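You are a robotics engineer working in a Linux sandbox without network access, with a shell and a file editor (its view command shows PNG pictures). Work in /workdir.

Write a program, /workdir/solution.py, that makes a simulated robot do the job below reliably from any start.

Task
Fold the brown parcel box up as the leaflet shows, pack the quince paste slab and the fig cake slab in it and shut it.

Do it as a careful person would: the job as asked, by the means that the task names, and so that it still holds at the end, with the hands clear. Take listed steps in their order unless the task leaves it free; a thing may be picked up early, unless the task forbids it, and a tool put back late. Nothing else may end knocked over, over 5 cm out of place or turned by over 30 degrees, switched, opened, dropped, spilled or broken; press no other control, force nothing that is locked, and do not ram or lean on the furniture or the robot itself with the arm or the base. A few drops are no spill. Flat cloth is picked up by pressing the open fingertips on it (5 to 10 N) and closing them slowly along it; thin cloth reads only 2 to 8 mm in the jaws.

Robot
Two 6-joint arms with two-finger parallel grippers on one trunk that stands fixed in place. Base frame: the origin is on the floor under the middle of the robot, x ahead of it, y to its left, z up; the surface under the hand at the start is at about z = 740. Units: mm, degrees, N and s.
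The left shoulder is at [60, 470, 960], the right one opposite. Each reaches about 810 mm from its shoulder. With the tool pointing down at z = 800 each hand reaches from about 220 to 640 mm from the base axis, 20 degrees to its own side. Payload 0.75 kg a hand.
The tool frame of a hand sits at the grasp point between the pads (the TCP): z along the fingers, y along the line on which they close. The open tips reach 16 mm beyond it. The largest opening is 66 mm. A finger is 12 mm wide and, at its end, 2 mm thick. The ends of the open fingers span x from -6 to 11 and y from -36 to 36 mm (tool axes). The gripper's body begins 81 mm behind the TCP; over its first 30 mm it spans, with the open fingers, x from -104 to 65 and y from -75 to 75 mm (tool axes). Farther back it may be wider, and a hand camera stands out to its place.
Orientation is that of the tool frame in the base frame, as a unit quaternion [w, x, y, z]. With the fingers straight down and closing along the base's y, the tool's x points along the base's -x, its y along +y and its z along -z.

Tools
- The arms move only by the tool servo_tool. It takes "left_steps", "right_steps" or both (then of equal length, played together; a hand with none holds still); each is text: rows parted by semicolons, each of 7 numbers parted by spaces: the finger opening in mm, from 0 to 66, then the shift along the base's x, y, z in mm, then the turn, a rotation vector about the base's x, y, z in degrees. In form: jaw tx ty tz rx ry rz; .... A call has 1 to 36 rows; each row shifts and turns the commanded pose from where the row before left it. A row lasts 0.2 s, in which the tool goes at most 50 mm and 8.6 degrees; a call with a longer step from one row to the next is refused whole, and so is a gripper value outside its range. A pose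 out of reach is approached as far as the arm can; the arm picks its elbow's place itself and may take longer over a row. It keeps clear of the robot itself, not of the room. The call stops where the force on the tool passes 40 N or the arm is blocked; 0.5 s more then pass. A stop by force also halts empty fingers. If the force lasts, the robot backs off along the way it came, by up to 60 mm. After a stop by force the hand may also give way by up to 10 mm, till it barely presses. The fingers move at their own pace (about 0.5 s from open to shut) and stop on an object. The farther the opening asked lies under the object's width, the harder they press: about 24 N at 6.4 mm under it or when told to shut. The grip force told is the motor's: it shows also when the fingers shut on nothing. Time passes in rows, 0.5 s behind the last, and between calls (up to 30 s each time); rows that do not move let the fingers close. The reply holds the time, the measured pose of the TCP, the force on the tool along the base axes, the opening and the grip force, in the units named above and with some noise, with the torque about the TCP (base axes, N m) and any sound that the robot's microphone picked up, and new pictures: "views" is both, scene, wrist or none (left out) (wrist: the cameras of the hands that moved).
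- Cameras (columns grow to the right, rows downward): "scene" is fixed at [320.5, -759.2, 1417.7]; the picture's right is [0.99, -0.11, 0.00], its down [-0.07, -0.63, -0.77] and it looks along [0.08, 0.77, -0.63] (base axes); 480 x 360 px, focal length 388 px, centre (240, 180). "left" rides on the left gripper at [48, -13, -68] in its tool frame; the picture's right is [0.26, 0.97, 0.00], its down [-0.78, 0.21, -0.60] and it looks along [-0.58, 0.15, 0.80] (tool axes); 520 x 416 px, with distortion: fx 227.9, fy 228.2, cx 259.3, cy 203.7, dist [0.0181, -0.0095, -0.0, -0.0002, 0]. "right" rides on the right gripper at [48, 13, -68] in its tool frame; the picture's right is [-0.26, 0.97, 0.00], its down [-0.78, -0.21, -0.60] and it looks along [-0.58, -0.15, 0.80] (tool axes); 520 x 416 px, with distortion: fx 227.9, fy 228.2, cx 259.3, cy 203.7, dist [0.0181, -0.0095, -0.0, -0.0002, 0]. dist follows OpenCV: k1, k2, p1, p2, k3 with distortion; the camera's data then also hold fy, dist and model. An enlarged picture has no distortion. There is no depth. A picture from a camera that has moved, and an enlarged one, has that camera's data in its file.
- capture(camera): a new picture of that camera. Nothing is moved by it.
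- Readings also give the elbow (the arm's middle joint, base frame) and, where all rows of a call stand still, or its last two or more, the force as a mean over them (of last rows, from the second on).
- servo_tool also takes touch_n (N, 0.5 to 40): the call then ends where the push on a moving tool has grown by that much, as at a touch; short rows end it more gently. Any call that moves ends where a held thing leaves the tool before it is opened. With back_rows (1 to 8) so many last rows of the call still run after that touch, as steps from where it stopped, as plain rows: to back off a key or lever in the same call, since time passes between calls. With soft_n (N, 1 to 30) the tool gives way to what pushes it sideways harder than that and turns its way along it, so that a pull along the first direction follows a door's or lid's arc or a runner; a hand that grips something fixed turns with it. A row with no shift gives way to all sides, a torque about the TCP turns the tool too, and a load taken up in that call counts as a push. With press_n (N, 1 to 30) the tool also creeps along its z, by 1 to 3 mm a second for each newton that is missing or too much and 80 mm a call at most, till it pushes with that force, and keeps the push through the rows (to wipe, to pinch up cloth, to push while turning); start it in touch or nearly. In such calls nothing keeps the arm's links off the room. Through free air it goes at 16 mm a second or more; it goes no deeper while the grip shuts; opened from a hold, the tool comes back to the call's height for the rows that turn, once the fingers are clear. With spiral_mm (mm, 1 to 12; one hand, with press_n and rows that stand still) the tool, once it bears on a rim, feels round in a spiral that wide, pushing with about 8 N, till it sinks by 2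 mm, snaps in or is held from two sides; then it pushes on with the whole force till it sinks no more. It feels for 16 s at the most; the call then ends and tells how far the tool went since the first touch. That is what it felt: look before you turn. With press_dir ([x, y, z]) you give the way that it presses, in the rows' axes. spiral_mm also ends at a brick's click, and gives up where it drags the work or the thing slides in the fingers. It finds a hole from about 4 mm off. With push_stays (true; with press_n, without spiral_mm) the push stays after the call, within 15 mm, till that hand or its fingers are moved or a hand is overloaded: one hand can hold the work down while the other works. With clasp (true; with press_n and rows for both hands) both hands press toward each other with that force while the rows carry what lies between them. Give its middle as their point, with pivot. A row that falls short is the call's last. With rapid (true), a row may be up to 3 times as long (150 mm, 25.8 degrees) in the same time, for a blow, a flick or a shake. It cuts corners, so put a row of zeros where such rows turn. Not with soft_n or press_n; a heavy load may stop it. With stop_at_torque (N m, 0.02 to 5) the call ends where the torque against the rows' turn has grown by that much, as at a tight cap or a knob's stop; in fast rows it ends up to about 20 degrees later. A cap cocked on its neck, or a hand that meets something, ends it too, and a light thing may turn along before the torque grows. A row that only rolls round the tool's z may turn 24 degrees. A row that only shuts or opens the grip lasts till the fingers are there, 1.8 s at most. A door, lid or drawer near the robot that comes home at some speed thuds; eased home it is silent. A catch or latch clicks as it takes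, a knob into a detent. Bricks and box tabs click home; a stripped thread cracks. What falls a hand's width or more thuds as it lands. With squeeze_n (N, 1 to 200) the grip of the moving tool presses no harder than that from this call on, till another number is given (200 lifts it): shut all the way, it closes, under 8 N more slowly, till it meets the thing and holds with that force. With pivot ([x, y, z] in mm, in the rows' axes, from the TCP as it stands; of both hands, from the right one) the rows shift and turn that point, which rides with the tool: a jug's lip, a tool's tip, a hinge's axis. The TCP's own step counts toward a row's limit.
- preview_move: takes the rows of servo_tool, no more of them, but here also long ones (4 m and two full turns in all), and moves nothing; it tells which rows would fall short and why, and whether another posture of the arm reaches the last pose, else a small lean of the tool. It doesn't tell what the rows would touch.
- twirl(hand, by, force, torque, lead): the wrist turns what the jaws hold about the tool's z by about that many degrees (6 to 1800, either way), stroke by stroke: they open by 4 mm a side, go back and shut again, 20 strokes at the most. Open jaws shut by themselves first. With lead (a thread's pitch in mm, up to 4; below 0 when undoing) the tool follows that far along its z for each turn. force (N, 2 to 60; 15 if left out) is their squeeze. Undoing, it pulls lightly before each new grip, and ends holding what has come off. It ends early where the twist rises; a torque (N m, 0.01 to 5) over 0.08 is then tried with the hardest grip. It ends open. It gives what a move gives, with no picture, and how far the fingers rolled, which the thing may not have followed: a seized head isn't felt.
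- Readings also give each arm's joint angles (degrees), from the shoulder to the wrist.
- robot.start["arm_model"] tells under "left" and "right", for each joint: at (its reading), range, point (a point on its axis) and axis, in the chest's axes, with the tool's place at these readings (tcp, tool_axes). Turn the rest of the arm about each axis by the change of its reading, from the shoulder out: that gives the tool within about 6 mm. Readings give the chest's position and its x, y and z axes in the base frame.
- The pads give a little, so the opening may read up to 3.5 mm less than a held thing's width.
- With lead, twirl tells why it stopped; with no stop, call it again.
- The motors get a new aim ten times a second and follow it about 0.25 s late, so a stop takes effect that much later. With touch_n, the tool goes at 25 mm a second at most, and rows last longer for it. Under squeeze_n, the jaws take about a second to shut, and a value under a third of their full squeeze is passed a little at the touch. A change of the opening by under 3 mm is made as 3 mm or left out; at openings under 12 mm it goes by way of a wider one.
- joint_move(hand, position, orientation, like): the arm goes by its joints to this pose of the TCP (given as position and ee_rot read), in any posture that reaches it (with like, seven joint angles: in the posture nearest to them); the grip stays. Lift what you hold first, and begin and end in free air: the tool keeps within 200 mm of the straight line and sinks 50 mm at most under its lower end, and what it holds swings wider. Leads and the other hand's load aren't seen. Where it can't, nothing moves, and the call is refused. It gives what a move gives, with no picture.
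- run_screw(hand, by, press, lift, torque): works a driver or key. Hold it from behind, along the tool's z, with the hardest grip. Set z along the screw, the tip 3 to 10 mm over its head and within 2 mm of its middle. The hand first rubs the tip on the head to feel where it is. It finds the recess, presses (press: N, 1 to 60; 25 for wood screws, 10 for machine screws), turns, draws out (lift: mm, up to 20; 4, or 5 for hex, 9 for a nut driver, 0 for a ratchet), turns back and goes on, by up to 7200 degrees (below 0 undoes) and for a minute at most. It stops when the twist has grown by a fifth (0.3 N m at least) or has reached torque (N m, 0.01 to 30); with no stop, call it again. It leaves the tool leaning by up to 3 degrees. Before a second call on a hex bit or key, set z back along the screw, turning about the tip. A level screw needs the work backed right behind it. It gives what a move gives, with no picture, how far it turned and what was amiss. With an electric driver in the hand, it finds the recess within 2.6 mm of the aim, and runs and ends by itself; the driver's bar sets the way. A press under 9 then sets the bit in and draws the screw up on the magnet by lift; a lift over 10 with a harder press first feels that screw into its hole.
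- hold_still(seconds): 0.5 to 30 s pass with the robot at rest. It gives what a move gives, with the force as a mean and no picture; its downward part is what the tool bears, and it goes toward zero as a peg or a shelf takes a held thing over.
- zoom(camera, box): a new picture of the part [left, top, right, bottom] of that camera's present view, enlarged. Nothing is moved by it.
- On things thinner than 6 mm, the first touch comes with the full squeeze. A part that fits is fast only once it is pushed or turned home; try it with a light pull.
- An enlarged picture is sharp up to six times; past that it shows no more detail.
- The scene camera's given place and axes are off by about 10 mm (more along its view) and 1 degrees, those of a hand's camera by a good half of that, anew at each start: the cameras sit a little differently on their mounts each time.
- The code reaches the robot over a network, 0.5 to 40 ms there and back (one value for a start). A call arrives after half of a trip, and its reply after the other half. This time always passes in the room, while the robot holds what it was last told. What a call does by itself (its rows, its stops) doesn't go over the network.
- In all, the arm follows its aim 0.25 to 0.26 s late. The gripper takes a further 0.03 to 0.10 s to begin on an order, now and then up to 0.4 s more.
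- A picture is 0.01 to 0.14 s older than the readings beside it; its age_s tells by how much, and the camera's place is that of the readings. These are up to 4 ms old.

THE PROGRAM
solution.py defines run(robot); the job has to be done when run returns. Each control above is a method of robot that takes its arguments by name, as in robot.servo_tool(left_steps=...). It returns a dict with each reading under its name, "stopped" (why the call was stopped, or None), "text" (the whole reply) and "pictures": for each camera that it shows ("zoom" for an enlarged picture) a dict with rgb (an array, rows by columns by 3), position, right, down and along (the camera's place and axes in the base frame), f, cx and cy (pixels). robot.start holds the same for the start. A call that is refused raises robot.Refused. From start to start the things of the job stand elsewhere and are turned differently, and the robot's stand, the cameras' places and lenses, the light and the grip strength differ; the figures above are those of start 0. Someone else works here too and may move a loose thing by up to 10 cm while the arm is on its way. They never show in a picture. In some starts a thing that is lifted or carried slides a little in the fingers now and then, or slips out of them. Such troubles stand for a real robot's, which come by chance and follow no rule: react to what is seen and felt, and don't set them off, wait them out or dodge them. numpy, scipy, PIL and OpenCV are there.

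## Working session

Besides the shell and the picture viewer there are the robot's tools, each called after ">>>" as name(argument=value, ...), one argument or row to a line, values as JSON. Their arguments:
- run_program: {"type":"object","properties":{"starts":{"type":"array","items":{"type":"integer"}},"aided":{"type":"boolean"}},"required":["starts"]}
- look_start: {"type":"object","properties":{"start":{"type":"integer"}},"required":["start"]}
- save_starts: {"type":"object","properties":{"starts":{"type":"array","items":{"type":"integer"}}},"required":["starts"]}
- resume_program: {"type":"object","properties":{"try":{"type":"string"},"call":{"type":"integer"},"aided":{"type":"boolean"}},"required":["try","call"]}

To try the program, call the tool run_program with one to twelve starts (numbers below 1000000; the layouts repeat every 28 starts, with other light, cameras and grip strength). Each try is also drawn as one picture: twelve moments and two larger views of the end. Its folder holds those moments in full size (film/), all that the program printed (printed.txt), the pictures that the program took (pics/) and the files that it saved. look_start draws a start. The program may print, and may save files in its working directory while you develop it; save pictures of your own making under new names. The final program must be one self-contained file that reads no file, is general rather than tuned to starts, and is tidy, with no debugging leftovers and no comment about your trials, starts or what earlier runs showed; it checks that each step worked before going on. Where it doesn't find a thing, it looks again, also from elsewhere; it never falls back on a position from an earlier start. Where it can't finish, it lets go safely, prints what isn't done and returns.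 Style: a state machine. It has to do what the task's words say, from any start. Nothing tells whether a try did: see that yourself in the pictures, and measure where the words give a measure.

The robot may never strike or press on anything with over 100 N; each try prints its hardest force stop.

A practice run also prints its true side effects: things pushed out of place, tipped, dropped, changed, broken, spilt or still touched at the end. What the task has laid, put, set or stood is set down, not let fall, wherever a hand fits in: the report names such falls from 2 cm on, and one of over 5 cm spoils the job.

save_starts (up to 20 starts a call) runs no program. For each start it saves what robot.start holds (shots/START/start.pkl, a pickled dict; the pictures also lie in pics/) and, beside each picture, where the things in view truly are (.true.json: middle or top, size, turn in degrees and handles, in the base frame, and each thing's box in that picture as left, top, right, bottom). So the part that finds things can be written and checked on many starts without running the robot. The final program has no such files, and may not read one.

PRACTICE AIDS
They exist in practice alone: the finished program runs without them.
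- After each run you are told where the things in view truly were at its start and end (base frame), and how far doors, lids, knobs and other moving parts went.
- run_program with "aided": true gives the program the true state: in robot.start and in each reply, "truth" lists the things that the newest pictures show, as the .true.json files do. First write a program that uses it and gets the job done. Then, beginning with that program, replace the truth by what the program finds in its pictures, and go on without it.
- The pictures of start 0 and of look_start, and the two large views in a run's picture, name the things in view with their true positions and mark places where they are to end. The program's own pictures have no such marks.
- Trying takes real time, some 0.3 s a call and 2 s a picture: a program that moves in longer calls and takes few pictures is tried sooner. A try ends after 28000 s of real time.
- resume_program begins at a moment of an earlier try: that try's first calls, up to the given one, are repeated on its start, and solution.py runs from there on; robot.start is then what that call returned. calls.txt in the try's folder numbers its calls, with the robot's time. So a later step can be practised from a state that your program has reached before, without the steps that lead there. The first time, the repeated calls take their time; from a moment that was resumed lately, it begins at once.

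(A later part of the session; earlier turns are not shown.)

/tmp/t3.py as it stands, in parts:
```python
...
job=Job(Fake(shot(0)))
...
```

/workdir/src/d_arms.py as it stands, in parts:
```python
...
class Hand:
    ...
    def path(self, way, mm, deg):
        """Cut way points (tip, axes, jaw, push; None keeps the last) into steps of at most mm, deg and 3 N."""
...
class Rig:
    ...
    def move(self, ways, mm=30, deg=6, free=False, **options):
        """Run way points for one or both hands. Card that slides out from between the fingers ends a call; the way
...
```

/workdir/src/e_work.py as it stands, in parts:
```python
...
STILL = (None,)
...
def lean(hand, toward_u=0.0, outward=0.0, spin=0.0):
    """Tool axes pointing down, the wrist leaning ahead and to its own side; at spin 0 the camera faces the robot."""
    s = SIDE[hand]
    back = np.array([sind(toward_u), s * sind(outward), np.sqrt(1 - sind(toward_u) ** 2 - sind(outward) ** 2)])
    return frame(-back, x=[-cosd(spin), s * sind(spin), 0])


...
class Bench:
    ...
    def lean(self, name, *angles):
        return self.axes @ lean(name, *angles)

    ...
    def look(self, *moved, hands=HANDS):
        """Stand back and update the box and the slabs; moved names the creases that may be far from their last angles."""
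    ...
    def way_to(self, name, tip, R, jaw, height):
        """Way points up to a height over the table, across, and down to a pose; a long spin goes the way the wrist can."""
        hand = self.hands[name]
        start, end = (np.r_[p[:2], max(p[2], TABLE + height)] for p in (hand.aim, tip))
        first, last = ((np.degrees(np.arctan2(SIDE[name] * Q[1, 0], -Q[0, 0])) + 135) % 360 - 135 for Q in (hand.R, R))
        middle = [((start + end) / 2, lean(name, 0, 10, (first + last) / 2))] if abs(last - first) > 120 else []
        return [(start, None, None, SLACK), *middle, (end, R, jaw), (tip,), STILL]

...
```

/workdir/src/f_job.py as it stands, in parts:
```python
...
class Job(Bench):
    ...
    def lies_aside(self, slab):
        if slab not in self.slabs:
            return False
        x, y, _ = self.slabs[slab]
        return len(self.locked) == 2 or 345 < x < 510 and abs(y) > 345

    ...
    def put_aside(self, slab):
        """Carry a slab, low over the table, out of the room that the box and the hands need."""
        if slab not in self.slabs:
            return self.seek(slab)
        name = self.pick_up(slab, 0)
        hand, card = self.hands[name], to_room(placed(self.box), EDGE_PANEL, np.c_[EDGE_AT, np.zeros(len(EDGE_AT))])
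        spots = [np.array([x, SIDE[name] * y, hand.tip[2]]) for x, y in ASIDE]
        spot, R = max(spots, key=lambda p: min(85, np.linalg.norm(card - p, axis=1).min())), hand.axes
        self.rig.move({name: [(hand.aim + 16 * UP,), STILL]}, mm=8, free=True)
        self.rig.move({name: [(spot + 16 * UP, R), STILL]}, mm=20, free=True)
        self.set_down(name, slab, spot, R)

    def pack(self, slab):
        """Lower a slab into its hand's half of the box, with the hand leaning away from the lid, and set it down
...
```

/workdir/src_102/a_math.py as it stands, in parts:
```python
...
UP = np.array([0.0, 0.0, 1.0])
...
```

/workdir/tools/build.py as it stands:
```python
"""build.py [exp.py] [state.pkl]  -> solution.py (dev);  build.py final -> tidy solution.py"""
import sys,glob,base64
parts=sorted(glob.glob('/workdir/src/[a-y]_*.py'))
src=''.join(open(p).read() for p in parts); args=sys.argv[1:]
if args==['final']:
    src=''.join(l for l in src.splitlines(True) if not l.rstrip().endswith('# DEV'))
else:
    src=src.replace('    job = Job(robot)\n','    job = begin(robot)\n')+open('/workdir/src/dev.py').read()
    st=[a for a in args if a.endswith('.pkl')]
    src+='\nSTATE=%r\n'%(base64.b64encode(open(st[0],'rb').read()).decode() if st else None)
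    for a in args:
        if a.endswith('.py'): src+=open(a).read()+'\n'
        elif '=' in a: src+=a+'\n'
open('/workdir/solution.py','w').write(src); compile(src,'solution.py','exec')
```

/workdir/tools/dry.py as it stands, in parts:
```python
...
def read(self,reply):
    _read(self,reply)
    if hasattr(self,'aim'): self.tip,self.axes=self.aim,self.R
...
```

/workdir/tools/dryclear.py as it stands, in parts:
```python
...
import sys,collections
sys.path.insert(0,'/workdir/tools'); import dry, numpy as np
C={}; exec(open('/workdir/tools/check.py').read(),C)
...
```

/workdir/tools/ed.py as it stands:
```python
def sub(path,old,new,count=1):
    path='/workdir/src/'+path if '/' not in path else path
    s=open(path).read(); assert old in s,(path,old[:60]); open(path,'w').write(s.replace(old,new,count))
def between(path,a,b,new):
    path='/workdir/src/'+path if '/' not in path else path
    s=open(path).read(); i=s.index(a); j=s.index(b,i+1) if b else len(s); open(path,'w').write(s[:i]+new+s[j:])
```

```bash
cd /workdir && cat > /tmp/yaw.py <<'E'
import sys; sys.path.insert(0,'/workdir/tools'); import dry; from dry import *
rng=np.random.default_rng(int(sys.argv[1]))
for i in range(14):
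    P={k:np.array([rng.uniform(280,590),s*rng.uniform(200,520),rng.choice([rng.uniform(-25,25),rng.uniform(0,180)])]) for k,s in zip(G['SLABS'],(1,-1))}
    d=Dry(0); job=G['new_job'](d); NOW['job']=job; job.box={'x':345,'y':0,'yaw':rng.uniform(-8,8)}; job.calibrated=True; SL.update(P); job.slabs=dict(P)
    job.look()
    for k in P:
        NOW['state']=f'{k[:3]} {P[k]}'
        try:
            if not job.lies_aside(k): job.put_aside(k); job.look()
            job.pack(k); job.look()
        except G['Hitch'] as h: print(NOW['state'],h)
E
for i in 1 2 3 4; do python3 /tmp/yaw.py $i & done 2>&1 | cut -c1-190 | head -40; wait
```

```text
fig [ 372.  -203.1   16.4] the right arm cannot reach [ 420. -410.  764.]
  fig [ 436.8 -222.9   10. ] after gripped : REACH right [ 421.7 -391.3  764. ] 8.2 [  12.   24.  117.   -0.   40. -175.]
  fig [ 436.8 -222.9   10. ] after gripped : REACH right [ 420.  -410.2  761.3] 5.6 [   9.   23.  118.   -0.   39. -175.]
  fig [ 436.8 -222.9   10. ] after gripped : REACH right [ 420.  -410.2  753.3] 5.6 [   9.   25.  118.   -0.   37. -175.]
  fig [ 436.8 -222.9   10. ] after down : REACH right [ 420. -410.  748.] 16.7 [   9.   26.  118.   -0.   36. -175.]
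  fig [ 436.8 -222.9   10. ] after down : REACH right [ 420.  -410.   879.8] 16.7 [   9.    8.  112.   -0.   59. -175.]
  qui [396.  229.1 167.7] after gripped : REACH left [415.2 373.8 764. ] 6.6 [  15.   23.  117.   -0.   39. -175.]
  qui [396.  229.1 167.7] after gripped : REACH left [420.  410.3 761.3] 7.9 [   9.   23.  118.   -0.   39. -175.]
  qui [396.  229.1 167.7] after gripped : REACH left [420.  410.3 753.3] 7.9 [   9.   25.  118.   -0.   37. -175.]
  qui [396.  229.1 167.7] after down : REACH left [420. 410. 748.] 23.8 [   9.   26.  118.   -0.   36. -175.]
  qui [396.  229.1 167.7] after down : REACH left [420.  410.  879.8] 23.8 [   9.    8.  112.   -0.   59. -175.]
  fig [ 410.6 -233.9    6.7] after gripped : REACH right [ 420. -410.  764.] 6.6 [  10.   23.  118.   -0.   39. -175.]
  fig [ 410.6 -233.9    6.7] after gripped : REACH right [ 420.  -410.1  761.3] 2.2 [  10.   23.  118.   -0.   39. -175.]
  fig [ 410.6 -233.9    6.7] after gripped : REACH right [ 420.  -410.1  753.3] 2.2 [  10.   25.  118.   -0.   37. -175.]
  fig [ 410.6 -233.9    6.7] after down : REACH right [ 420. -410.  748.] 6.6 [  10.   26.  118.   -0.   36. -175.]
  fig [ 410.6 -233.9    6.7] after down : REACH right [ 420.  -410.   879.8] 6.6 [  10.    8.  112.   -0.   59. -175.]
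  qui [359.6 223.4 -12.1] after gripped : REACH left [407.9 372.7 764. ] 4.5 [  16.   23.  119.   -0.   39. -175.]
  qui [359.6 223.4 -12.1] after gripped : REACH left [420.  410.3 761.3] 7.7 [   9.   23.  118.   -0.   39. -175.]
  qui [359.6 223.4 -12.1] after gripped : REACH left [420.  410.3 753.3] 7.7 [   9.   25.  118.   -0.   37. -175.]
  qui [359.6 223.4 -12.1] after down : REACH left [420. 410. 748.] 23.1 [   9.   26.  118.   -0.   36. -175.]
  qui [359.6 223.4 -12.1] after down : REACH left [420.  410.  879.8] 23.2 [   9.    8.  112.   -0.   59. -175.]
```

```bash
cd /workdir && python3 - <<'E'
exec(open('tools/ed.py').read())
sub('f_job.py',".min())), hand.axes\n",".min())), lean(name, 0, 0, 150)\n")
sub('f_job.py',"self.rig.move({name: [(spot + 16 * UP, R), STILL]}, mm=20, free=True)","self.rig.move({name: self.way_to(name, spot + 16 * UP, R, 0, 0)}, mm=25, deg=7, free=True)")
E
python3 tools/build.py MAXTRY=3; for i in 1 2 3 4; do python3 /tmp/yaw.py $i & done 2>&1 | cut -c1-190 | head -20; wait
```

```text
(no output)
```

>>> run_program(
  starts=[13,16,20,21,22,23,24,25,26,27],
  aided=true,
)

```text
start 13: the program ran to its end; ended at 660 s after 380 calls; force stops 1, the hardest at 40 N; side effects: none; picture: runs/104_start13/film.png
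truly, at the start (base frame, mm): brown parcel box middle [275.0, -82.0, 741.0], turned -109.0 degrees; quince paste slab middle [425.0, 229.0, 750.0], turned 79.0 degrees; brown parcel box inside top [279.0, -84.0, 743.0], turned -109.0 degrees; fig cake slab middle [348.0, -394.0, 750.0], turned -91.0 degrees; brown parcel box right lid wing middle [406.0, -245.0, 741.0], turned to 0.0 degrees (shut 90.0, open 0.0); brown parcel box right back ear middle [319.0, -224.0, 741.0], turned to 0.0 degrees (shut 90.0, open 0.0); brown parcel box lid middle [442.0, -140.0, 741.0], turned to -0.0 degrees (shut 90.0, open 0.0); brown parcel box tuck flap middle [521.0, -167.0, 741.0], turned to -0.0 degrees (shut 90.0, open 0.0); brown parcel box back wall middle [359.0, -111.0, 741.0], turned to -0.0 degrees (shut 90.0, open 0.0); brown parcel box right outer wall middle [233.0, -206.0, 741.0], turned to -0.0 degrees (shut 90.0, open 0.0); brown parcel box left outer wall middle [317.0, 41.0, 741.0], turned to -0.0 degrees (shut 90.0, open 0.0); brown parcel box left wall top middle [329.0, 75.0, 741.0], turned to 0.0 degrees (shut 90.0, open 0.0); brown parcel box left front ear middle [231.0, 59.0, 741.0], turned to -0.0 degrees (shut 90.0, open 0.0); brown parcel box left inner wall middle [340.0, 109.0, 741.0], turned to 0.0 degrees (shut 90.0, open 0.0); brown parcel box left back ear middle [397.0, 3.0, 741.0], turned to 0.0 degrees (shut 90.0, open 0.0); brown parcel box front wall middle [191.0, -54.0, 741.0], turned to 0.0 degrees (shut 90.0, open 0.0)
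truly, at the end (base frame, mm): brown parcel box right wall top middle [334.0, -225.0, 807.0], turned to 81.4 degrees (shut 90.0, open 0.0); brown parcel box left wall top middle [329.0, -35.0, 806.0], turned to 94.0 degrees (shut 90.0, open 0.0); brown parcel box right outer wall middle [334.0, -228.0, 774.0], turned to 89.6 degrees (shut 90.0, open 0.0); brown parcel box left outer wall middle [329.0, -31.0, 774.0], turned to 89.6 degrees (shut 90.0, open 0.0); brown parcel box right lid wing middle [335.0, -215.0, 780.0], turned to 93.3 degrees (shut 90.0, open 0.0); brown parcel box right inner wall middle [334.0, -221.0, 776.0], turned to 97.9 degrees (shut 90.0, open 0.0); brown parcel box left inner wall middle [329.0, -39.0, 774.0], turned to 85.4 degrees (shut 90.0, open 0.0); brown parcel box left lid wing middle [330.0, -47.0, 781.0], turned to 100.2 degrees (shut 90.0, open 0.0); brown parcel box lid middle [332.0, -130.0, 804.0], turned to 91.3 degrees (shut 90.0, open 0.0); brown parcel box front wall middle [275.0, -131.0, 774.0], turned to 89.2 degrees (shut 90.0, open 0.0); brown parcel box tuck flap middle [278.0, -131.0, 773.0], turned to 88.3 degrees (shut 90.0, open 0.0); brown parcel box back wall middle [387.0, -128.0, 774.0], turned to 91.1 degrees (shut 90.0, open 0.0)
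truly, parts that move: brown parcel box right lid wing turns from 90 (shut) to 0 (open) degrees: 0 at the start, -0.8 to 172 on the way, 93.3 at the end; brown parcel box right back ear turns from 90 (shut) to 0 (open) degrees: 0 at the start, 0 to 172 on the way, 89.5 at the end; brown parcel box lid turns from 90 (shut) to 0 (open) degrees: -0 at the start, -1.5 to 91.3 on the way, 91.3 at the end; brown parcel box tuck flap turns from 90 (shut) to 0 (open) degrees: -0 at the start, -0 to 115.1 on the way, 88.3 at the end; brown parcel box back wall turns from 90 (shut) to 0 (open) degrees: -0 at the start, -0 to 92.4 on the way, 91.1 at the end; brown parcel box right outer wall turns from 90 (shut) to 0 (open) degrees: -0 at the start, -4.1 to 90.4 on the way, 89.6 at the end; brown parcel box left outer wall turns from 90 (shut) to 0 (open) degrees: -0 at the start, -0 to 90.5 on the way, 89.6 at the end; brown parcel box left wall top turns from 90 (shut) to 0 (open) degrees: 0 at the start, 0 to 98.8 on the way, 94 at the end
left back ear in: stopped in row 31 (right hand): the force on the tool passed its limit at 40 N (the readings are from after the stop); the commanded pose is now the measured one
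The box is folded, packed and shut.

start 16: the program ran to its end; ended at 660 s after 376 calls; force stops 0; side effects: none; picture: runs/104_start16/film.png
truly, at the start (base frame, mm): brown parcel box middle [330.0, -39.0, 741.0], turned -84.0 degrees; quince paste slab middle [471.0, 234.0, 750.0], turned -178.0 degrees; brown parcel box inside top [334.0, -39.0, 743.0], turned -84.0 degrees; fig cake slab middle [477.0, -388.0, 750.0], turned 106.0 degrees; brown parcel box right inner wall middle [351.0, -240.0, 741.0], turned to 0.0 degrees (shut 90.0, open 0.0); brown parcel box right wall top middle [348.0, -205.0, 741.0], turned to 0.0 degrees (shut 90.0, open 0.0); brown parcel box left outer wall middle [316.0, 91.0, 741.0], turned to -0.0 degrees (shut 90.0, open 0.0); brown parcel box left wall top middle [312.0, 127.0, 741.0], turned to 0.0 degrees (shut 90.0, open 0.0); brown parcel box left inner wall middle [309.0, 162.0, 741.0], turned to 0.0 degrees (shut 90.0, open 0.0); brown parcel box right outer wall middle [344.0, -169.0, 741.0], turned to -0.0 degrees (shut 90.0, open 0.0); brown parcel box left back ear middle [405.0, 89.0, 741.0], turned to 0.0 degrees (shut 90.0, open 0.0); brown parcel box right back ear middle [430.0, -149.0, 741.0], turned to 0.0 degrees (shut 90.0, open 0.0); brown parcel box left front ear middle [230.0, 71.0, 741.0], turned to -0.0 degrees (shut 90.0, open 0.0); brown parcel box right front ear middle [256.0, -168.0, 741.0], turned to -0.0 degrees (shut 90.0, open 0.0); brown parcel box left lid wing middle [494.0, 90.0, 741.0], turned to 0.0 degrees (shut 90.0, open 0.0); brown parcel box back wall middle [419.0, -30.0, 741.0], turned to -0.0 degrees (shut 90.0, open 0.0)
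truly, at the end (base frame, mm): brown parcel box left wall top middle [341.0, -24.0, 806.0], turned to 94.9 degrees (shut 90.0, open 0.0); brown parcel box right wall top middle [345.0, -214.0, 807.0], turned to 85.6 degrees (shut 90.0, open 0.0); brown parcel box left outer wall middle [341.0, -21.0, 774.0], turned to 89.6 degrees (shut 90.0, open 0.0); brown parcel box left lid wing middle [342.0, -35.0, 780.0], turned to 98.2 degrees (shut 90.0, open 0.0); brown parcel box left inner wall middle [341.0, -27.0, 774.0], turned to 85.3 degrees (shut 90.0, open 0.0); brown parcel box right outer wall middle [345.0, -218.0, 774.0], turned to 89.6 degrees (shut 90.0, open 0.0); brown parcel box right lid wing middle [346.0, -204.0, 780.0], turned to 94.9 degrees (shut 90.0, open 0.0); brown parcel box right inner wall middle [345.0, -210.0, 775.0], turned to 93.8 degrees (shut 90.0, open 0.0); brown parcel box lid middle [343.0, -119.0, 804.0], turned to 91.2 degrees (shut 90.0, open 0.0); brown parcel box front wall middle [286.0, -120.0, 774.0], turned to 89.2 degrees (shut 90.0, open 0.0); brown parcel box tuck flap middle [289.0, -120.0, 773.0], turned to 88.4 degrees (shut 90.0, open 0.0); brown parcel box back wall middle [399.0, -118.0, 774.0], turned to 91.2 degrees (shut 90.0, open 0.0)
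truly, parts that move: brown parcel box right inner wall turns from 90 (shut) to 0 (open) degrees: 0 at the start, 0 to 109.8 on the way, 93.8 at the end; brown parcel box right wall top turns from 90 (shut) to 0 (open) degrees: 0 at the start, 0 to 98.5 on the way, 85.6 at the end; brown parcel box left outer wall turns from 90 (shut) to 0 (open) degrees: -0 at the start, -0 to 90.4 on the way, 89.6 at the end; brown parcel box left wall top turns from 90 (shut) to 0 (open) degrees: 0 at the start, 0 to 98 on the way, 94.9 at the end; brown parcel box left inner wall turns from 90 (shut) to 0 (open) degrees: 0 at the start, 0 to 111.3 on the way, 85.3 at the end; brown parcel box right outer wall turns from 90 (shut) to 0 (open) degrees: -0 at the start, -2.2 to 90.4 on the way, 89.6 at the end; brown parcel box left back ear turns from 90 (shut) to 0 (open) degrees: 0 at the start, 0 to 172 on the way, 89.5 at the end; brown parcel box right back ear turns from 90 (shut) to 0 (open) degrees: 0 at the start, 0 to 172 on the way, 89.5 at the end
The box is folded, packed and shut.

start 20: the program ran to its end; ended at 295 s after 168 calls; force stops 0; side effects: none; picture: runs/104_start20/film.png
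truly, at the start (base frame, mm): brown parcel box middle [338.0, 68.0, 741.0], turned -102.0 degrees; quince paste slab middle [504.0, 344.0, 750.0], turned 91.0 degrees; brown parcel box inside top [342.0, 67.0, 743.0], turned -102.0 degrees; fig cake slab middle [535.0, -172.0, 750.0], turned -44.0 degrees; brown parcel box right wall top middle [304.0, -96.0, 741.0], turned to 0.0 degrees (shut 90.0, open 0.0); brown parcel box right outer wall middle [311.0, -61.0, 741.0], turned to -0.0 degrees (shut 90.0, open 0.0); brown parcel box right inner wall middle [297.0, -130.0, 741.0], turned to 0.0 degrees (shut 90.0, open 0.0); brown parcel box right back ear middle [399.0, -68.0, 741.0], turned to 0.0 degrees (shut 90.0, open 0.0); brown parcel box right front ear middle [227.0, -32.0, 741.0], turned to -0.0 degrees (shut 90.0, open 0.0); brown parcel box right lid wing middle [488.0, -77.0, 741.0], turned to 0.0 degrees (shut 90.0, open 0.0); brown parcel box back wall middle [425.0, 50.0, 741.0], turned to -0.0 degrees (shut 90.0, open 0.0); brown parcel box front wall middle [251.0, 86.0, 741.0], turned to 0.0 degrees (shut 90.0, open 0.0); brown parcel box left wall top middle [372.0, 231.0, 741.0], turned to 0.0 degrees (shut 90.0, open 0.0); brown parcel box left outer wall middle [364.0, 196.0, 741.0], turned to -0.0 degrees (shut 90.0, open 0.0); brown parcel box left inner wall middle [379.0, 266.0, 741.0], turned to 0.0 degrees (shut 90.0, open 0.0); brown parcel box lid middle [510.0, 32.0, 741.0], turned to -0.0 degrees (shut 90.0, open 0.0)
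truly, at the end (base frame, mm): brown parcel box middle [379.0, 6.0, 775.0], turned -89.0 degrees; quince paste slab middle [504.0, 344.0, 750.0], turned 91.0 degrees; brown parcel box inside top [383.0, 6.0, 774.0], turned -89.0 degrees; fig cake slab middle [411.0, -413.0, 750.0], turned -30.0 degrees; brown parcel box front wall middle [342.0, 6.0, 838.0], turned to 70.6 degrees (shut 90.0, open 0.0); brown parcel box left front ear middle [364.0, 96.0, 831.0], turned to 101.5 degrees (shut 90.0, open 0.0); brown parcel box right front ear middle [367.0, -88.0, 831.0], turned to 92.5 degrees (shut 90.0, open 0.0); brown parcel box left outer wall middle [378.0, 137.0, 775.0], turned to 0.0 degrees (shut 90.0, open 0.0); brown parcel box back wall middle [458.0, 7.0, 742.0], turned to 35.3 degrees (shut 90.0, open 0.0); brown parcel box left back ear middle [455.0, 102.0, 767.0], turned to 89.0 degrees (shut 90.0, open 0.0); brown parcel box right outer wall middle [380.0, -125.0, 775.0], turned to 0.0 degrees (shut 90.0, open 0.0); brown parcel box right back ear middle [457.0, -89.0, 767.0], turned to 88.8 degrees (shut 90.0, open 0.0); brown parcel box left wall top middle [378.0, 173.0, 775.0], turned to 0.1 degrees (shut 90.0, open 0.0); brown parcel box right wall top middle [381.0, -161.0, 775.0], turned to 0.0 degrees (shut 90.0, open 0.0); brown parcel box left inner wall middle [377.0, 208.0, 775.0], turned to -0.0 degrees (shut 90.0, open 0.0); brown parcel box lid middle [545.0, 8.0, 742.0], turned to -0.1 degrees (shut 90.0, open 0.0)
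truly, parts that move: brown parcel box right wall top turns from 90 (shut) to 0 (open) degrees: 0 at the start, 0 to 0.1 on the way, 0 at the end; brown parcel box right outer wall turns from 90 (shut) to 0 (open) degrees: -0 at the start, -0 to 0.4 on the way, 0 at the end; brown parcel box right inner wall turns from 90 (shut) to 0 (open) degrees: 0 at the start, 0 to 0 on the way, -0 at the end; brown parcel box right back ear turns from 90 (shut) to 0 (open) degrees: 0 at the start, 0 to 172 on the way, 88.8 at the end; brown parcel box right front ear turns from 90 (shut) to 0 (open) degrees: -0 at the start, -22 to 172 on the way, 92.5 at the end; brown parcel box right lid wing turns from 90 (shut) to 0 (open) degrees: 0 at the start, 0 to 0.1 on the way, 0.1 at the end; brown parcel box back wall turns from 90 (shut) to 0 (open) degrees: -0 at the start, -0 to 92.4 on the way, 35.3 at the end; brown parcel box front wall turns from 90 (shut) to 0 (open) degrees: 0 at the start, 0 to 145.5 on the way, 70.6 at the end
left side locked: the right arm cannot reach [357.  24. 866.]
standing back: the right arm cannot reach [356. -41. 990.]
standing back: the right arm cannot reach [356. -41. 990.]
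standing back: the right arm cannot reach [356. -41. 990.]
Not done: left side locked, right side locked, quince paste slab packed, fig cake slab packed, wings in, flap bent, lid shut

start 21: the program ran to its end; ended at 703 s after 403 calls; force stops 0; side effects: none; picture: runs/104_start21/film.png
truly, at the start (base frame, mm): brown parcel box middle [345.0, -21.0, 741.0], turned -92.0 degrees; quince paste slab middle [481.0, 213.0, 750.0], turned 102.0 degrees; brown parcel box inside top [349.0, -21.0, 743.0], turned -92.0 degrees; fig cake slab middle [481.0, -336.0, 750.0], turned 73.0 degrees; brown parcel box left outer wall middle [349.0, 110.0, 741.0], turned to -0.0 degrees (shut 90.0, open 0.0); brown parcel box left wall top middle [350.0, 145.0, 741.0], turned to 0.0 degrees (shut 90.0, open 0.0); brown parcel box left inner wall middle [351.0, 181.0, 741.0], turned to 0.0 degrees (shut 90.0, open 0.0); brown parcel box left front ear middle [261.0, 101.0, 741.0], turned to -0.0 degrees (shut 90.0, open 0.0); brown parcel box left back ear middle [436.0, 96.0, 741.0], turned to 0.0 degrees (shut 90.0, open 0.0); brown parcel box right inner wall middle [339.0, -223.0, 741.0], turned to 0.0 degrees (shut 90.0, open 0.0); brown parcel box right wall top middle [340.0, -188.0, 741.0], turned to 0.0 degrees (shut 90.0, open 0.0); brown parcel box right outer wall middle [341.0, -152.0, 741.0], turned to -0.0 degrees (shut 90.0, open 0.0); brown parcel box front wall middle [256.0, -19.0, 741.0], turned to 0.0 degrees (shut 90.0, open 0.0); brown parcel box right back ear middle [429.0, -144.0, 741.0], turned to 0.0 degrees (shut 90.0, open 0.0); brown parcel box back wall middle [434.0, -24.0, 741.0], turned to -0.0 degrees (shut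 90.0, open 0.0); brown parcel box right front ear middle [254.0, -139.0, 741.0], turned to -0.0 degrees (shut 90.0, open 0.0)
truly, at the end (base frame, mm): brown parcel box right wall top middle [343.0, -213.0, 807.0], turned to 84.4 degrees (shut 90.0, open 0.0); brown parcel box left wall top middle [338.0, -23.0, 806.0], turned to 94.8 degrees (shut 90.0, open 0.0); brown parcel box right outer wall middle [343.0, -216.0, 774.0], turned to 89.6 degrees (shut 90.0, open 0.0); brown parcel box right lid wing middle [344.0, -203.0, 780.0], turned to 93.9 degrees (shut 90.0, open 0.0); brown parcel box right inner wall middle [343.0, -209.0, 775.0], turned to 95.0 degrees (shut 90.0, open 0.0); brown parcel box left outer wall middle [338.0, -19.0, 774.0], turned to 89.6 degrees (shut 90.0, open 0.0); brown parcel box left lid wing middle [340.0, -34.0, 780.0], turned to 98.7 degrees (shut 90.0, open 0.0); brown parcel box left inner wall middle [338.0, -26.0, 774.0], turned to 84.5 degrees (shut 90.0, open 0.0); brown parcel box lid middle [341.0, -118.0, 804.0], turned to 91.3 degrees (shut 90.0, open 0.0); brown parcel box front wall middle [284.0, -119.0, 774.0], turned to 89.3 degrees (shut 90.0, open 0.0); brown parcel box tuck flap middle [287.0, -119.0, 773.0], turned to 88.3 degrees (shut 90.0, open 0.0); brown parcel box back wall middle [396.0, -116.0, 774.0], turned to 91.1 degrees (shut 90.0, open 0.0)
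truly, parts that move: brown parcel box left outer wall turns from 90 (shut) to 0 (open) degrees: -0 at the start, -0 to 90.4 on the way, 89.6 at the end; brown parcel box left wall top turns from 90 (shut) to 0 (open) degrees: 0 at the start, 0 to 98.8 on the way, 94.8 at the end; brown parcel box left inner wall turns from 90 (shut) to 0 (open) degrees: 0 at the start, 0 to 105.1 on the way, 84.5 at the end; brown parcel box left front ear turns from 90 (shut) to 0 (open) degrees: -0 at the start, -20.4 to 172 on the way, 89.5 at the end; brown parcel box left back ear turns from 90 (shut) to 0 (open) degrees: 0 at the start, 0 to 172 on the way, 89.5 at the end; brown parcel box right inner wall turns from 90 (shut) to 0 (open) degrees: 0 at the start, 0 to 107.3 on the way, 95 at the end; brown parcel box right wall top turns from 90 (shut) to 0 (open) degrees: 0 at the start, -0.3 to 99.1 on the way, 84.4 at the end; brown parcel box right outer wall turns from 90 (shut) to 0 (open) degrees: -0 at the start, -2.9 to 90.4 on the way, 89.6 at the end
The box is folded, packed and shut.

start 22: the program ran to its end; ended at 656 s after 378 calls; force stops 0; side effects: none; picture: runs/104_start22/film.png
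truly, at the start (base frame, mm): brown parcel box middle [347.0, 38.0, 741.0], turned -72.0 degrees; quince paste slab middle [588.0, 320.0, 750.0], turned 74.0 degrees; brown parcel box inside top [350.0, 39.0, 743.0], turned -72.0 degrees; fig cake slab middle [371.0, -408.0, 750.0], turned -11.0 degrees; brown parcel box left outer wall middle [307.0, 162.0, 741.0], turned to -0.0 degrees (shut 90.0, open 0.0); brown parcel box left back ear middle [393.0, 179.0, 741.0], turned to 0.0 degrees (shut 90.0, open 0.0); brown parcel box left wall top middle [296.0, 197.0, 741.0], turned to 0.0 degrees (shut 90.0, open 0.0); brown parcel box back wall middle [432.0, 65.0, 741.0], turned to -0.0 degrees (shut 90.0, open 0.0); brown parcel box left front ear middle [227.0, 125.0, 741.0], turned to -0.0 degrees (shut 90.0, open 0.0); brown parcel box left inner wall middle [285.0, 230.0, 741.0], turned to 0.0 degrees (shut 90.0, open 0.0); brown parcel box right front ear middle [300.0, -103.0, 741.0], turned to -0.0 degrees (shut 90.0, open 0.0); brown parcel box front wall middle [262.0, 11.0, 741.0], turned to 0.0 degrees (shut 90.0, open 0.0); brown parcel box right wall top middle [398.0, -121.0, 741.0], turned to 0.0 degrees (shut 90.0, open 0.0); brown parcel box right inner wall middle [408.0, -155.0, 741.0], turned to 0.0 degrees (shut 90.0, open 0.0); brown parcel box right outer wall middle [387.0, -87.0, 741.0], turned to -0.0 degrees (shut 90.0, open 0.0); brown parcel box left lid wing middle [481.0, 197.0, 741.0], turned to 0.0 degrees (shut 90.0, open 0.0)
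truly, at the end (base frame, mm): brown parcel box right wall top middle [345.0, -223.0, 807.0], turned to 82.4 degrees (shut 90.0, open 0.0); brown parcel box left wall top middle [342.0, -33.0, 806.0], turned to 93.9 degrees (shut 90.0, open 0.0); brown parcel box right outer wall middle [345.0, -227.0, 774.0], turned to 89.6 degrees (shut 90.0, open 0.0); brown parcel box left outer wall middle [342.0, -30.0, 774.0], turned to 89.6 degrees (shut 90.0, open 0.0); brown parcel box right lid wing middle [346.0, -213.0, 780.0], turned to 94.5 degrees (shut 90.0, open 0.0); brown parcel box right inner wall middle [345.0, -220.0, 775.0], turned to 96.9 degrees (shut 90.0, open 0.0); brown parcel box left inner wall middle [342.0, -37.0, 774.0], turned to 85.5 degrees (shut 90.0, open 0.0); brown parcel box left lid wing middle [343.0, -45.0, 781.0], turned to 100.1 degrees (shut 90.0, open 0.0); brown parcel box lid middle [344.0, -128.0, 804.0], turned to 91.4 degrees (shut 90.0, open 0.0); brown parcel box front wall middle [286.0, -129.0, 774.0], turned to 89.3 degrees (shut 90.0, open 0.0); brown parcel box tuck flap middle [289.0, -129.0, 773.0], turned to 88.2 degrees (shut 90.0, open 0.0); brown parcel box back wall middle [399.0, -127.0, 774.0], turned to 91.0 degrees (shut 90.0, open 0.0)
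truly, parts that move: brown parcel box left outer wall turns from 90 (shut) to 0 (open) degrees: -0 at the start, -0 to 90.4 on the way, 89.6 at the end; brown parcel box left back ear turns from 90 (shut) to 0 (open) degrees: 0 at the start, 0 to 172 on the way, 89.5 at the end; brown parcel box left wall top turns from 90 (shut) to 0 (open) degrees: 0 at the start, 0 to 98.4 on the way, 93.9 at the end; brown parcel box back wall turns from 90 (shut) to 0 (open) degrees: -0 at the start, -0 to 92.4 on the way, 91 at the end; brown parcel box left front ear turns from 90 (shut) to 0 (open) degrees: -0 at the start, -23 to 172 on the way, 89.5 at the end; brown parcel box left inner wall turns from 90 (shut) to 0 (open) degrees: 0 at the start, -0.1 to 111.4 on the way, 85.5 at the end; brown parcel box right front ear turns from 90 (shut) to 0 (open) degrees: -0 at the start, -23 to 172 on the way, 89.5 at the end; brown parcel box front wall turns from 90 (shut) to 0 (open) degrees: 0 at the start, 0 to 145.9 on the way, 89.3 at the end
The box is folded, packed and shut.

start 23: the program ran to its end; ended at 691 s after 396 calls; force stops 0; side effects: none; picture: runs/104_start23/film.png
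truly, at the start (base frame, mm): brown parcel box middle [309.0, 26.0, 741.0], turned -67.0 degrees; quince paste slab middle [472.0, 377.0, 750.0], turned 162.0 degrees; brown parcel box inside top [313.0, 28.0, 743.0], turned -67.0 degrees; fig cake slab middle [312.0, -262.0, 750.0], turned 79.0 degrees; brown parcel box right outer wall middle [361.0, -94.0, 741.0], turned to -0.0 degrees (shut 90.0, open 0.0); brown parcel box right wall top middle [375.0, -127.0, 741.0], turned to 0.0 degrees (shut 90.0, open 0.0); brown parcel box right front ear middle [276.0, -118.0, 741.0], turned to -0.0 degrees (shut 90.0, open 0.0); brown parcel box right back ear middle [437.0, -50.0, 741.0], turned to 0.0 degrees (shut 90.0, open 0.0); brown parcel box right inner wall middle [389.0, -160.0, 741.0], turned to 0.0 degrees (shut 90.0, open 0.0); brown parcel box left back ear middle [343.0, 171.0, 741.0], turned to 0.0 degrees (shut 90.0, open 0.0); brown parcel box left outer wall middle [258.0, 147.0, 741.0], turned to -0.0 degrees (shut 90.0, open 0.0); brown parcel box front wall middle [228.0, -8.0, 741.0], turned to 0.0 degrees (shut 90.0, open 0.0); brown parcel box left wall top middle [244.0, 180.0, 741.0], turned to 0.0 degrees (shut 90.0, open 0.0); brown parcel box back wall middle [391.0, 61.0, 741.0], turned to -0.0 degrees (shut 90.0, open 0.0); brown parcel box left inner wall middle [230.0, 212.0, 741.0], turned to 0.0 degrees (shut 90.0, open 0.0); brown parcel box left lid wing middle [428.0, 198.0, 741.0], turned to 0.0 degrees (shut 90.0, open 0.0)
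truly, at the end (base frame, mm): brown parcel box left wall top middle [329.0, -24.0, 806.0], turned to 94.2 degrees (shut 90.0, open 0.0); brown parcel box right wall top middle [351.0, -213.0, 806.0], turned to 94.8 degrees (shut 90.0, open 0.0); brown parcel box left outer wall middle [329.0, -21.0, 774.0], turned to 89.6 degrees (shut 90.0, open 0.0); brown parcel box right outer wall middle [352.0, -216.0, 774.0], turned to 89.6 degrees (shut 90.0, open 0.0); brown parcel box right lid wing middle [352.0, -204.0, 780.0], turned to 92.0 degrees (shut 90.0, open 0.0); brown parcel box left inner wall middle [329.0, -28.0, 774.0], turned to 85.2 degrees (shut 90.0, open 0.0); brown parcel box left lid wing middle [332.0, -36.0, 780.0], turned to 98.9 degrees (shut 90.0, open 0.0); brown parcel box right inner wall middle [351.0, -209.0, 774.0], turned to 84.6 degrees (shut 90.0, open 0.0); brown parcel box lid middle [341.0, -118.0, 804.0], turned to 91.5 degrees (shut 90.0, open 0.0); brown parcel box front wall middle [284.0, -125.0, 774.0], turned to 89.3 degrees (shut 90.0, open 0.0); brown parcel box tuck flap middle [287.0, -125.0, 773.0], turned to 88.1 degrees (shut 90.0, open 0.0); brown parcel box back wall middle [396.0, -112.0, 774.0], turned to 90.9 degrees (shut 90.0, open 0.0)
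truly, parts that move: brown parcel box right outer wall turns from 90 (shut) to 0 (open) degrees: -0 at the start, -2.7 to 90.4 on the way, 89.6 at the end; brown parcel box right wall top turns from 90 (shut) to 0 (open) degrees: 0 at the start, -0.1 to 98.4 on the way, 94.8 at the end; brown parcel box right front ear turns from 90 (shut) to 0 (open) degrees: -0 at the start, -22.1 to 172 on the way, 89.5 at the end; brown parcel box right back ear turns from 90 (shut) to 0 (open) degrees: 0 at the start, 0 to 172 on the way, 89.5 at the end; brown parcel box right inner wall turns from 90 (shut) to 0 (open) degrees: 0 at the start, 0 to 110 on the way, 84.6 at the end; brown parcel box left back ear turns from 90 (shut) to 0 (open) degrees: 0 at the start, 0 to 172 on the way, 89.5 at the end; brown parcel box left outer wall turns from 90 (shut) to 0 (open) degrees: -0 at the start, -0 to 90.4 on the way, 89.6 at the end; brown parcel box front wall turns from 90 (shut) to 0 (open) degrees: 0 at the start, 0 to 145.6 on the way, 89.3 at the end
The box is folded, packed and shut.

start 24: the program ran to its end; ended at 682 s after 393 calls; force stops 0; side effects: none; picture: runs/104_start24/film.png
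truly, at the start (base frame, mm): brown parcel box middle [321.0, 7.0, 741.0], turned -102.0 degrees; quince paste slab middle [347.0, 306.0, 750.0], turned -134.0 degrees; brown parcel box inside top [325.0, 6.0, 743.0], turned -102.0 degrees; fig cake slab middle [452.0, -274.0, 750.0], turned -135.0 degrees; brown parcel box left inner wall middle [363.0, 205.0, 741.0], turned to 0.0 degrees (shut 90.0, open 0.0); brown parcel box left wall top middle [355.0, 170.0, 741.0], turned to 0.0 degrees (shut 90.0, open 0.0); brown parcel box left outer wall middle [348.0, 135.0, 741.0], turned to -0.0 degrees (shut 90.0, open 0.0); brown parcel box left back ear middle [432.0, 106.0, 741.0], turned to 0.0 degrees (shut 90.0, open 0.0); brown parcel box right wall top middle [287.0, -156.0, 741.0], turned to 0.0 degrees (shut 90.0, open 0.0); brown parcel box right outer wall middle [294.0, -121.0, 741.0], turned to -0.0 degrees (shut 90.0, open 0.0); brown parcel box right inner wall middle [280.0, -191.0, 741.0], turned to 0.0 degrees (shut 90.0, open 0.0); brown parcel box left front ear middle [260.0, 142.0, 741.0], turned to -0.0 degrees (shut 90.0, open 0.0); brown parcel box right back ear middle [382.0, -129.0, 741.0], turned to 0.0 degrees (shut 90.0, open 0.0); brown parcel box left lid wing middle [517.0, 79.0, 741.0], turned to 0.0 degrees (shut 90.0, open 0.0); brown parcel box right front ear middle [211.0, -93.0, 741.0], turned to -0.0 degrees (shut 90.0, open 0.0); brown parcel box back wall middle [408.0, -11.0, 741.0], turned to -0.0 degrees (shut 90.0, open 0.0)
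truly, at the end (base frame, mm): brown parcel box left wall top middle [333.0, -31.0, 806.0], turned to 94.1 degrees (shut 90.0, open 0.0); brown parcel box right wall top middle [341.0, -221.0, 807.0], turned to 85.2 degrees (shut 90.0, open 0.0); brown parcel box left outer wall middle [333.0, -27.0, 774.0], turned to 89.6 degrees (shut 90.0, open 0.0); brown parcel box left lid wing middle [335.0, -42.0, 780.0], turned to 97.9 degrees (shut 90.0, open 0.0); brown parcel box left inner wall middle [333.0, -35.0, 774.0], turned to 85.3 degrees (shut 90.0, open 0.0); brown parcel box right outer wall middle [341.0, -224.0, 774.0], turned to 89.6 degrees (shut 90.0, open 0.0); brown parcel box right lid wing middle [342.0, -212.0, 780.0], turned to 92.4 degrees (shut 90.0, open 0.0); brown parcel box right inner wall middle [341.0, -217.0, 775.0], turned to 94.2 degrees (shut 90.0, open 0.0); brown parcel box lid middle [337.0, -126.0, 804.0], turned to 91.2 degrees (shut 90.0, open 0.0); brown parcel box front wall middle [280.0, -128.0, 774.0], turned to 89.2 degrees (shut 90.0, open 0.0); brown parcel box tuck flap middle [283.0, -128.0, 773.0], turned to 88.4 degrees (shut 90.0, open 0.0); brown parcel box back wall middle [393.0, -124.0, 774.0], turned to 91.2 degrees (shut 90.0, open 0.0)
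truly, parts that move: brown parcel box left inner wall turns from 90 (shut) to 0 (open) degrees: 0 at the start, 0 to 110 on the way, 85.3 at the end; brown parcel box left wall top turns from 90 (shut) to 0 (open) degrees: 0 at the start, 0 to 98.9 on the way, 94.1 at the end; brown parcel box left outer wall turns from 90 (shut) to 0 (open) degrees: -0 at the start, -0 to 90.4 on the way, 89.6 at the end; brown parcel box left back ear turns from 90 (shut) to 0 (open) degrees: 0 at the start, 0 to 172 on the way, 89.5 at the end; brown parcel box right wall top turns from 90 (shut) to 0 (open) degrees: 0 at the start, -0.2 to 98.4 on the way, 85.2 at the end; brown parcel box right outer wall turns from 90 (shut) to 0 (open) degrees: -0 at the start, -2.2 to 90.4 on the way, 89.6 at the end; brown parcel box right inner wall turns from 90 (shut) to 0 (open) degrees: 0 at the start, 0 to 109.6 on the way, 94.2 at the end; brown parcel box left front ear turns from 90 (shut) to 0 (open) degrees: -0 at the start, -19.9 to 172 on the way, 89.5 at the end
The box is folded, packed and shut.

start 25: the program ran to its end; ended at 718 s after 405 calls; force stops 0; side effects: none; picture: runs/104_start25/film.png
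truly, at the start (base frame, mm): brown parcel box middle [336.0, -10.0, 741.0], turned -120.0 degrees; quince paste slab middle [440.0, 335.0, 750.0], turned 20.0 degrees; brown parcel box inside top [339.0, -12.0, 743.0], turned -120.0 degrees; fig cake slab middle [566.0, -344.0, 750.0], turned 138.0 degrees; brown parcel box right back ear middle [352.0, -158.0, 741.0], turned to 0.0 degrees (shut 90.0, open 0.0); brown parcel box right outer wall middle [271.0, -124.0, 741.0], turned to -0.0 degrees (shut 90.0, open 0.0); brown parcel box right wall top middle [253.0, -155.0, 741.0], turned to 0.0 degrees (shut 90.0, open 0.0); brown parcel box right inner wall middle [236.0, -186.0, 741.0], turned to 0.0 degrees (shut 90.0, open 0.0); brown parcel box right lid wing middle [434.0, -195.0, 741.0], turned to 0.0 degrees (shut 90.0, open 0.0); brown parcel box back wall middle [413.0, -55.0, 741.0], turned to -0.0 degrees (shut 90.0, open 0.0); brown parcel box right front ear middle [200.0, -71.0, 741.0], turned to -0.0 degrees (shut 90.0, open 0.0); brown parcel box front wall middle [259.0, 34.0, 741.0], turned to 0.0 degrees (shut 90.0, open 0.0); brown parcel box lid middle [489.0, -98.0, 741.0], turned to -0.0 degrees (shut 90.0, open 0.0); brown parcel box left front ear middle [319.0, 137.0, 741.0], turned to -0.0 degrees (shut 90.0, open 0.0); brown parcel box left outer wall middle [401.0, 103.0, 741.0], turned to -0.0 degrees (shut 90.0, open 0.0); brown parcel box left wall top middle [419.0, 134.0, 741.0], turned to 0.0 degrees (shut 90.0, open 0.0)
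truly, at the end (base frame, mm): brown parcel box left wall top middle [341.0, -26.0, 806.0], turned to 94.0 degrees (shut 90.0, open 0.0); brown parcel box right wall top middle [344.0, -216.0, 807.0], turned to 81.8 degrees (shut 90.0, open 0.0); brown parcel box left outer wall middle [341.0, -22.0, 774.0], turned to 89.6 degrees (shut 90.0, open 0.0); brown parcel box right outer wall middle [345.0, -219.0, 774.0], turned to 89.6 degrees (shut 90.0, open 0.0); brown parcel box left inner wall middle [341.0, -30.0, 774.0], turned to 85.4 degrees (shut 90.0, open 0.0); brown parcel box left lid wing middle [342.0, -38.0, 781.0], turned to 100.5 degrees (shut 90.0, open 0.0); brown parcel box right inner wall middle [344.0, -212.0, 776.0], turned to 97.5 degrees (shut 90.0, open 0.0); brown parcel box right lid wing middle [345.0, -206.0, 780.0], turned to 95.4 degrees (shut 90.0, open 0.0); brown parcel box lid middle [343.0, -121.0, 804.0], turned to 91.2 degrees (shut 90.0, open 0.0); brown parcel box front wall middle [286.0, -122.0, 774.0], turned to 89.2 degrees (shut 90.0, open 0.0); brown parcel box tuck flap middle [289.0, -122.0, 773.0], turned to 88.4 degrees (shut 90.0, open 0.0); brown parcel box back wall middle [398.0, -120.0, 774.0], turned to 91.2 degrees (shut 90.0, open 0.0)
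truly, parts that move: brown parcel box right back ear turns from 90 (shut) to 0 (open) degrees: 0 at the start, 0 to 172 on the way, 89.5 at the end; brown parcel box right outer wall turns from 90 (shut) to 0 (open) degrees: -0 at the start, -2.2 to 90.4 on the way, 89.6 at the end; brown parcel box right wall top turns from 90 (shut) to 0 (open) degrees: 0 at the start, 0 to 98.6 on the way, 81.8 at the end; brown parcel box right inner wall turns from 90 (shut) to 0 (open) degrees: 0 at the start, 0 to 109.7 on the way, 97.5 at the end; brown parcel box right lid wing turns from 90 (shut) to 0 (open) degrees: 0 at the start, -0.7 to 172 on the way, 95.4 at the end; brown parcel box back wall turns from 90 (shut) to 0 (open) degrees: -0 at the start, -0 to 92.4 on the way, 91.2 at the end; brown parcel box right front ear turns from 90 (shut) to 0 (open) degrees: -0 at the start, -19.5 to 172 on the way, 89.5 at the end; brown parcel box front wall turns from 90 (shut) to 0 (open) degrees: 0 at the start, 0 to 144.8 on the way, 89.2 at the end
The box is folded, packed and shut.

start 26: the program ran to its end; ended at 322 s after 185 calls; force stops 0; side effects: none; picture: runs/104_start26/film.png
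truly, at the start (base frame, mm): brown parcel box middle [320.0, -4.0, 741.0], turned -118.0 degrees; quince paste slab middle [451.0, 351.0, 750.0], turned 135.0 degrees; brown parcel box inside top [324.0, -6.0, 743.0], turned -118.0 degrees; fig cake slab middle [587.0, -351.0, 750.0], turned -100.0 degrees; brown parcel box left front ear middle [298.0, 143.0, 741.0], turned to -0.0 degrees (shut 90.0, open 0.0); brown parcel box left outer wall middle [381.0, 112.0, 741.0], turned to -0.0 degrees (shut 90.0, open 0.0); brown parcel box right back ear middle [342.0, -151.0, 741.0], turned to 0.0 degrees (shut 90.0, open 0.0); brown parcel box left wall top middle [398.0, 144.0, 741.0], turned to 0.0 degrees (shut 90.0, open 0.0); brown parcel box right outer wall middle [259.0, -120.0, 741.0], turned to -0.0 degrees (shut 90.0, open 0.0); brown parcel box left inner wall middle [414.0, 175.0, 741.0], turned to 0.0 degrees (shut 90.0, open 0.0); brown parcel box back wall middle [399.0, -45.0, 741.0], turned to -0.0 degrees (shut 90.0, open 0.0); brown parcel box right wall top middle [242.0, -151.0, 741.0], turned to 0.0 degrees (shut 90.0, open 0.0); brown parcel box front wall middle [242.0, 38.0, 741.0], turned to 0.0 degrees (shut 90.0, open 0.0); brown parcel box right lid wing middle [425.0, -184.0, 741.0], turned to 0.0 degrees (shut 90.0, open 0.0); brown parcel box left back ear middle [453.0, 62.0, 741.0], turned to 0.0 degrees (shut 90.0, open 0.0); brown parcel box right inner wall middle [226.0, -183.0, 741.0], turned to 0.0 degrees (shut 90.0, open 0.0)
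truly, at the end (base frame, mm): brown parcel box middle [381.0, 27.0, 775.0], turned -88.0 degrees; quince paste slab middle [451.0, 351.0, 750.0], turned 135.0 degrees; brown parcel box inside top [385.0, 27.0, 774.0], turned -88.0 degrees; fig cake slab middle [425.0, -409.0, 750.0], turned -29.0 degrees; brown parcel box front wall middle [345.0, 26.0, 839.0], turned to 71.9 degrees (shut 90.0, open 0.0); brown parcel box left front ear middle [365.0, 117.0, 830.0], turned to 100.8 degrees (shut 90.0, open 0.0); brown parcel box right front ear middle [372.0, -67.0, 830.0], turned to 93.4 degrees (shut 90.0, open 0.0); brown parcel box left outer wall middle [376.0, 158.0, 775.0], turned to 0.0 degrees (shut 90.0, open 0.0); brown parcel box left back ear middle [455.0, 125.0, 767.0], turned to 89.7 degrees (shut 90.0, open 0.0); brown parcel box back wall middle [460.0, 30.0, 742.0], turned to 35.6 degrees (shut 90.0, open 0.0); brown parcel box right outer wall middle [386.0, -104.0, 775.0], turned to 0.0 degrees (shut 90.0, open 0.0); brown parcel box left wall top middle [375.0, 194.0, 775.0], turned to 0.0 degrees (shut 90.0, open 0.0); brown parcel box right back ear middle [462.0, -65.0, 767.0], turned to 89.5 degrees (shut 90.0, open 0.0); brown parcel box left inner wall middle [374.0, 229.0, 775.0], turned to 0.0 degrees (shut 90.0, open 0.0); brown parcel box lid middle [547.0, 33.0, 742.0], turned to -0.1 degrees (shut 90.0, open 0.0); brown parcel box right inner wall middle [389.0, -175.0, 775.0], turned to -0.0 degrees (shut 90.0, open 0.0)
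truly, parts that move: brown parcel box left front ear turns from 90 (shut) to 0 (open) degrees: -0 at the start, -22.2 to 172 on the way, 100.8 at the end; brown parcel box left outer wall turns from 90 (shut) to 0 (open) degrees: -0 at the start, -0 to 1.3 on the way, 0 at the end; brown parcel box right back ear turns from 90 (shut) to 0 (open) degrees: 0 at the start, 0 to 172 on the way, 89.5 at the end; brown parcel box left wall top turns from 90 (shut) to 0 (open) degrees: 0 at the start, 0 to 0.2 on the way, 0 at the end; brown parcel box right outer wall turns from 90 (shut) to 0 (open) degrees: -0 at the start, -0.1 to 0.4 on the way, 0 at the end; brown parcel box left inner wall turns from 90 (shut) to 0 (open) degrees: 0 at the start, 0 to 0.1 on the way, 0 at the end; brown parcel box back wall turns from 90 (shut) to 0 (open) degrees: -0 at the start, -0.1 to 92.4 on the way, 35.6 at the end; brown parcel box right wall top turns from 90 (shut) to 0 (open) degrees: 0 at the start, 0 to 0.1 on the way, 0 at the end
left side locked: the fingers have missed the card
standing back: the right arm cannot reach [349.  44. 990.]
standing back: the right arm cannot reach [349.  44. 990.]
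standing back: the right arm cannot reach [349.  44. 990.]
Not done: left side locked, right side locked, quince paste slab packed, fig cake slab packed, wings in, flap bent, lid shut

start 27: the program ran to its end; ended at 661 s after 380 calls; force stops 0; side effects: none; picture: runs/104_start27/film.png
truly, at the start (base frame, mm): brown parcel box middle [293.0, -139.0, 741.0], turned -99.0 degrees; quince paste slab middle [508.0, 264.0, 750.0], turned 53.0 degrees; brown parcel box inside top [297.0, -139.0, 743.0], turned -99.0 degrees; fig cake slab middle [395.0, -464.0, 750.0], turned 92.0 degrees; brown parcel box right lid wing middle [451.0, -275.0, 741.0], turned to 0.0 degrees (shut 90.0, open 0.0); brown parcel box right back ear middle [362.0, -270.0, 741.0], turned to 0.0 degrees (shut 90.0, open 0.0); brown parcel box right wall top middle [268.0, -304.0, 741.0], turned to 0.0 degrees (shut 90.0, open 0.0); brown parcel box right outer wall middle [273.0, -268.0, 741.0], turned to -0.0 degrees (shut 90.0, open 0.0); brown parcel box left wall top middle [318.0, 26.0, 741.0], turned to 0.0 degrees (shut 90.0, open 0.0); brown parcel box right inner wall middle [263.0, -339.0, 741.0], turned to 0.0 degrees (shut 90.0, open 0.0); brown parcel box left inner wall middle [323.0, 61.0, 741.0], turned to 0.0 degrees (shut 90.0, open 0.0); brown parcel box left outer wall middle [312.0, -9.0, 741.0], turned to -0.0 degrees (shut 90.0, open 0.0); brown parcel box lid middle [467.0, -165.0, 741.0], turned to -0.0 degrees (shut 90.0, open 0.0); brown parcel box left front ear middle [224.0, -7.0, 741.0], turned to -0.0 degrees (shut 90.0, open 0.0); brown parcel box back wall middle [381.0, -152.0, 741.0], turned to -0.0 degrees (shut 90.0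, open 0.0); brown parcel box left back ear middle [397.0, -33.0, 741.0], turned to 0.0 degrees (shut 90.0, open 0.0)
truly, at the end (base frame, mm): brown parcel box right wall top middle [355.0, -222.0, 807.0], turned to 88.3 degrees (shut 90.0, open 0.0); brown parcel box left wall top middle [345.0, -32.0, 806.0], turned to 94.1 degrees (shut 90.0, open 0.0); brown parcel box right outer wall middle [355.0, -225.0, 774.0], turned to 89.6 degrees (shut 90.0, open 0.0); brown parcel box right lid wing middle [356.0, -212.0, 780.0], turned to 93.6 degrees (shut 90.0, open 0.0); brown parcel box right inner wall middle [355.0, -218.0, 775.0], turned to 91.1 degrees (shut 90.0, open 0.0); brown parcel box left outer wall middle [345.0, -29.0, 774.0], turned to 89.6 degrees (shut 90.0, open 0.0); brown parcel box left lid wing middle [347.0, -44.0, 780.0], turned to 99.2 degrees (shut 90.0, open 0.0); brown parcel box left inner wall middle [345.0, -36.0, 774.0], turned to 85.3 degrees (shut 90.0, open 0.0); brown parcel box lid middle [350.0, -127.0, 804.0], turned to 91.5 degrees (shut 90.0, open 0.0); brown parcel box front wall middle [293.0, -130.0, 774.0], turned to 89.4 degrees (shut 90.0, open 0.0); brown parcel box tuck flap middle [296.0, -130.0, 773.0], turned to 88.1 degrees (shut 90.0, open 0.0); brown parcel box back wall middle [406.0, -124.0, 774.0], turned to 90.9 degrees (shut 90.0, open 0.0)
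truly, parts that move: brown parcel box right lid wing turns from 90 (shut) to 0 (open) degrees: 0 at the start, 0 to 172 on the way, 93.6 at the end; brown parcel box right back ear turns from 90 (shut) to 0 (open) degrees: 0 at the start, 0 to 172 on the way, 89.5 at the end; brown parcel box right wall top turns from 90 (shut) to 0 (open) degrees: 0 at the start, 0 to 99.1 on the way, 88.3 at the end; brown parcel box right outer wall turns from 90 (shut) to 0 (open) degrees: -0 at the start, -2 to 90.4 on the way, 89.6 at the end; brown parcel box left wall top turns from 90 (shut) to 0 (open) degrees: 0 at the start, 0 to 98.6 on the way, 94.1 at the end; brown parcel box right inner wall turns from 90 (shut) to 0 (open) degrees: 0 at the start, 0 to 111.1 on the way, 91.1 at the end; brown parcel box left inner wall turns from 90 (shut) to 0 (open) degrees: 0 at the start, 0 to 111.2 on the way, 85.3 at the end; brown parcel box left outer wall turns from 90 (shut) to 0 (open) degrees: -0 at the start, -0 to 90.4 on the way, 89.6 at the end
The box is folded, packed and shut.
```

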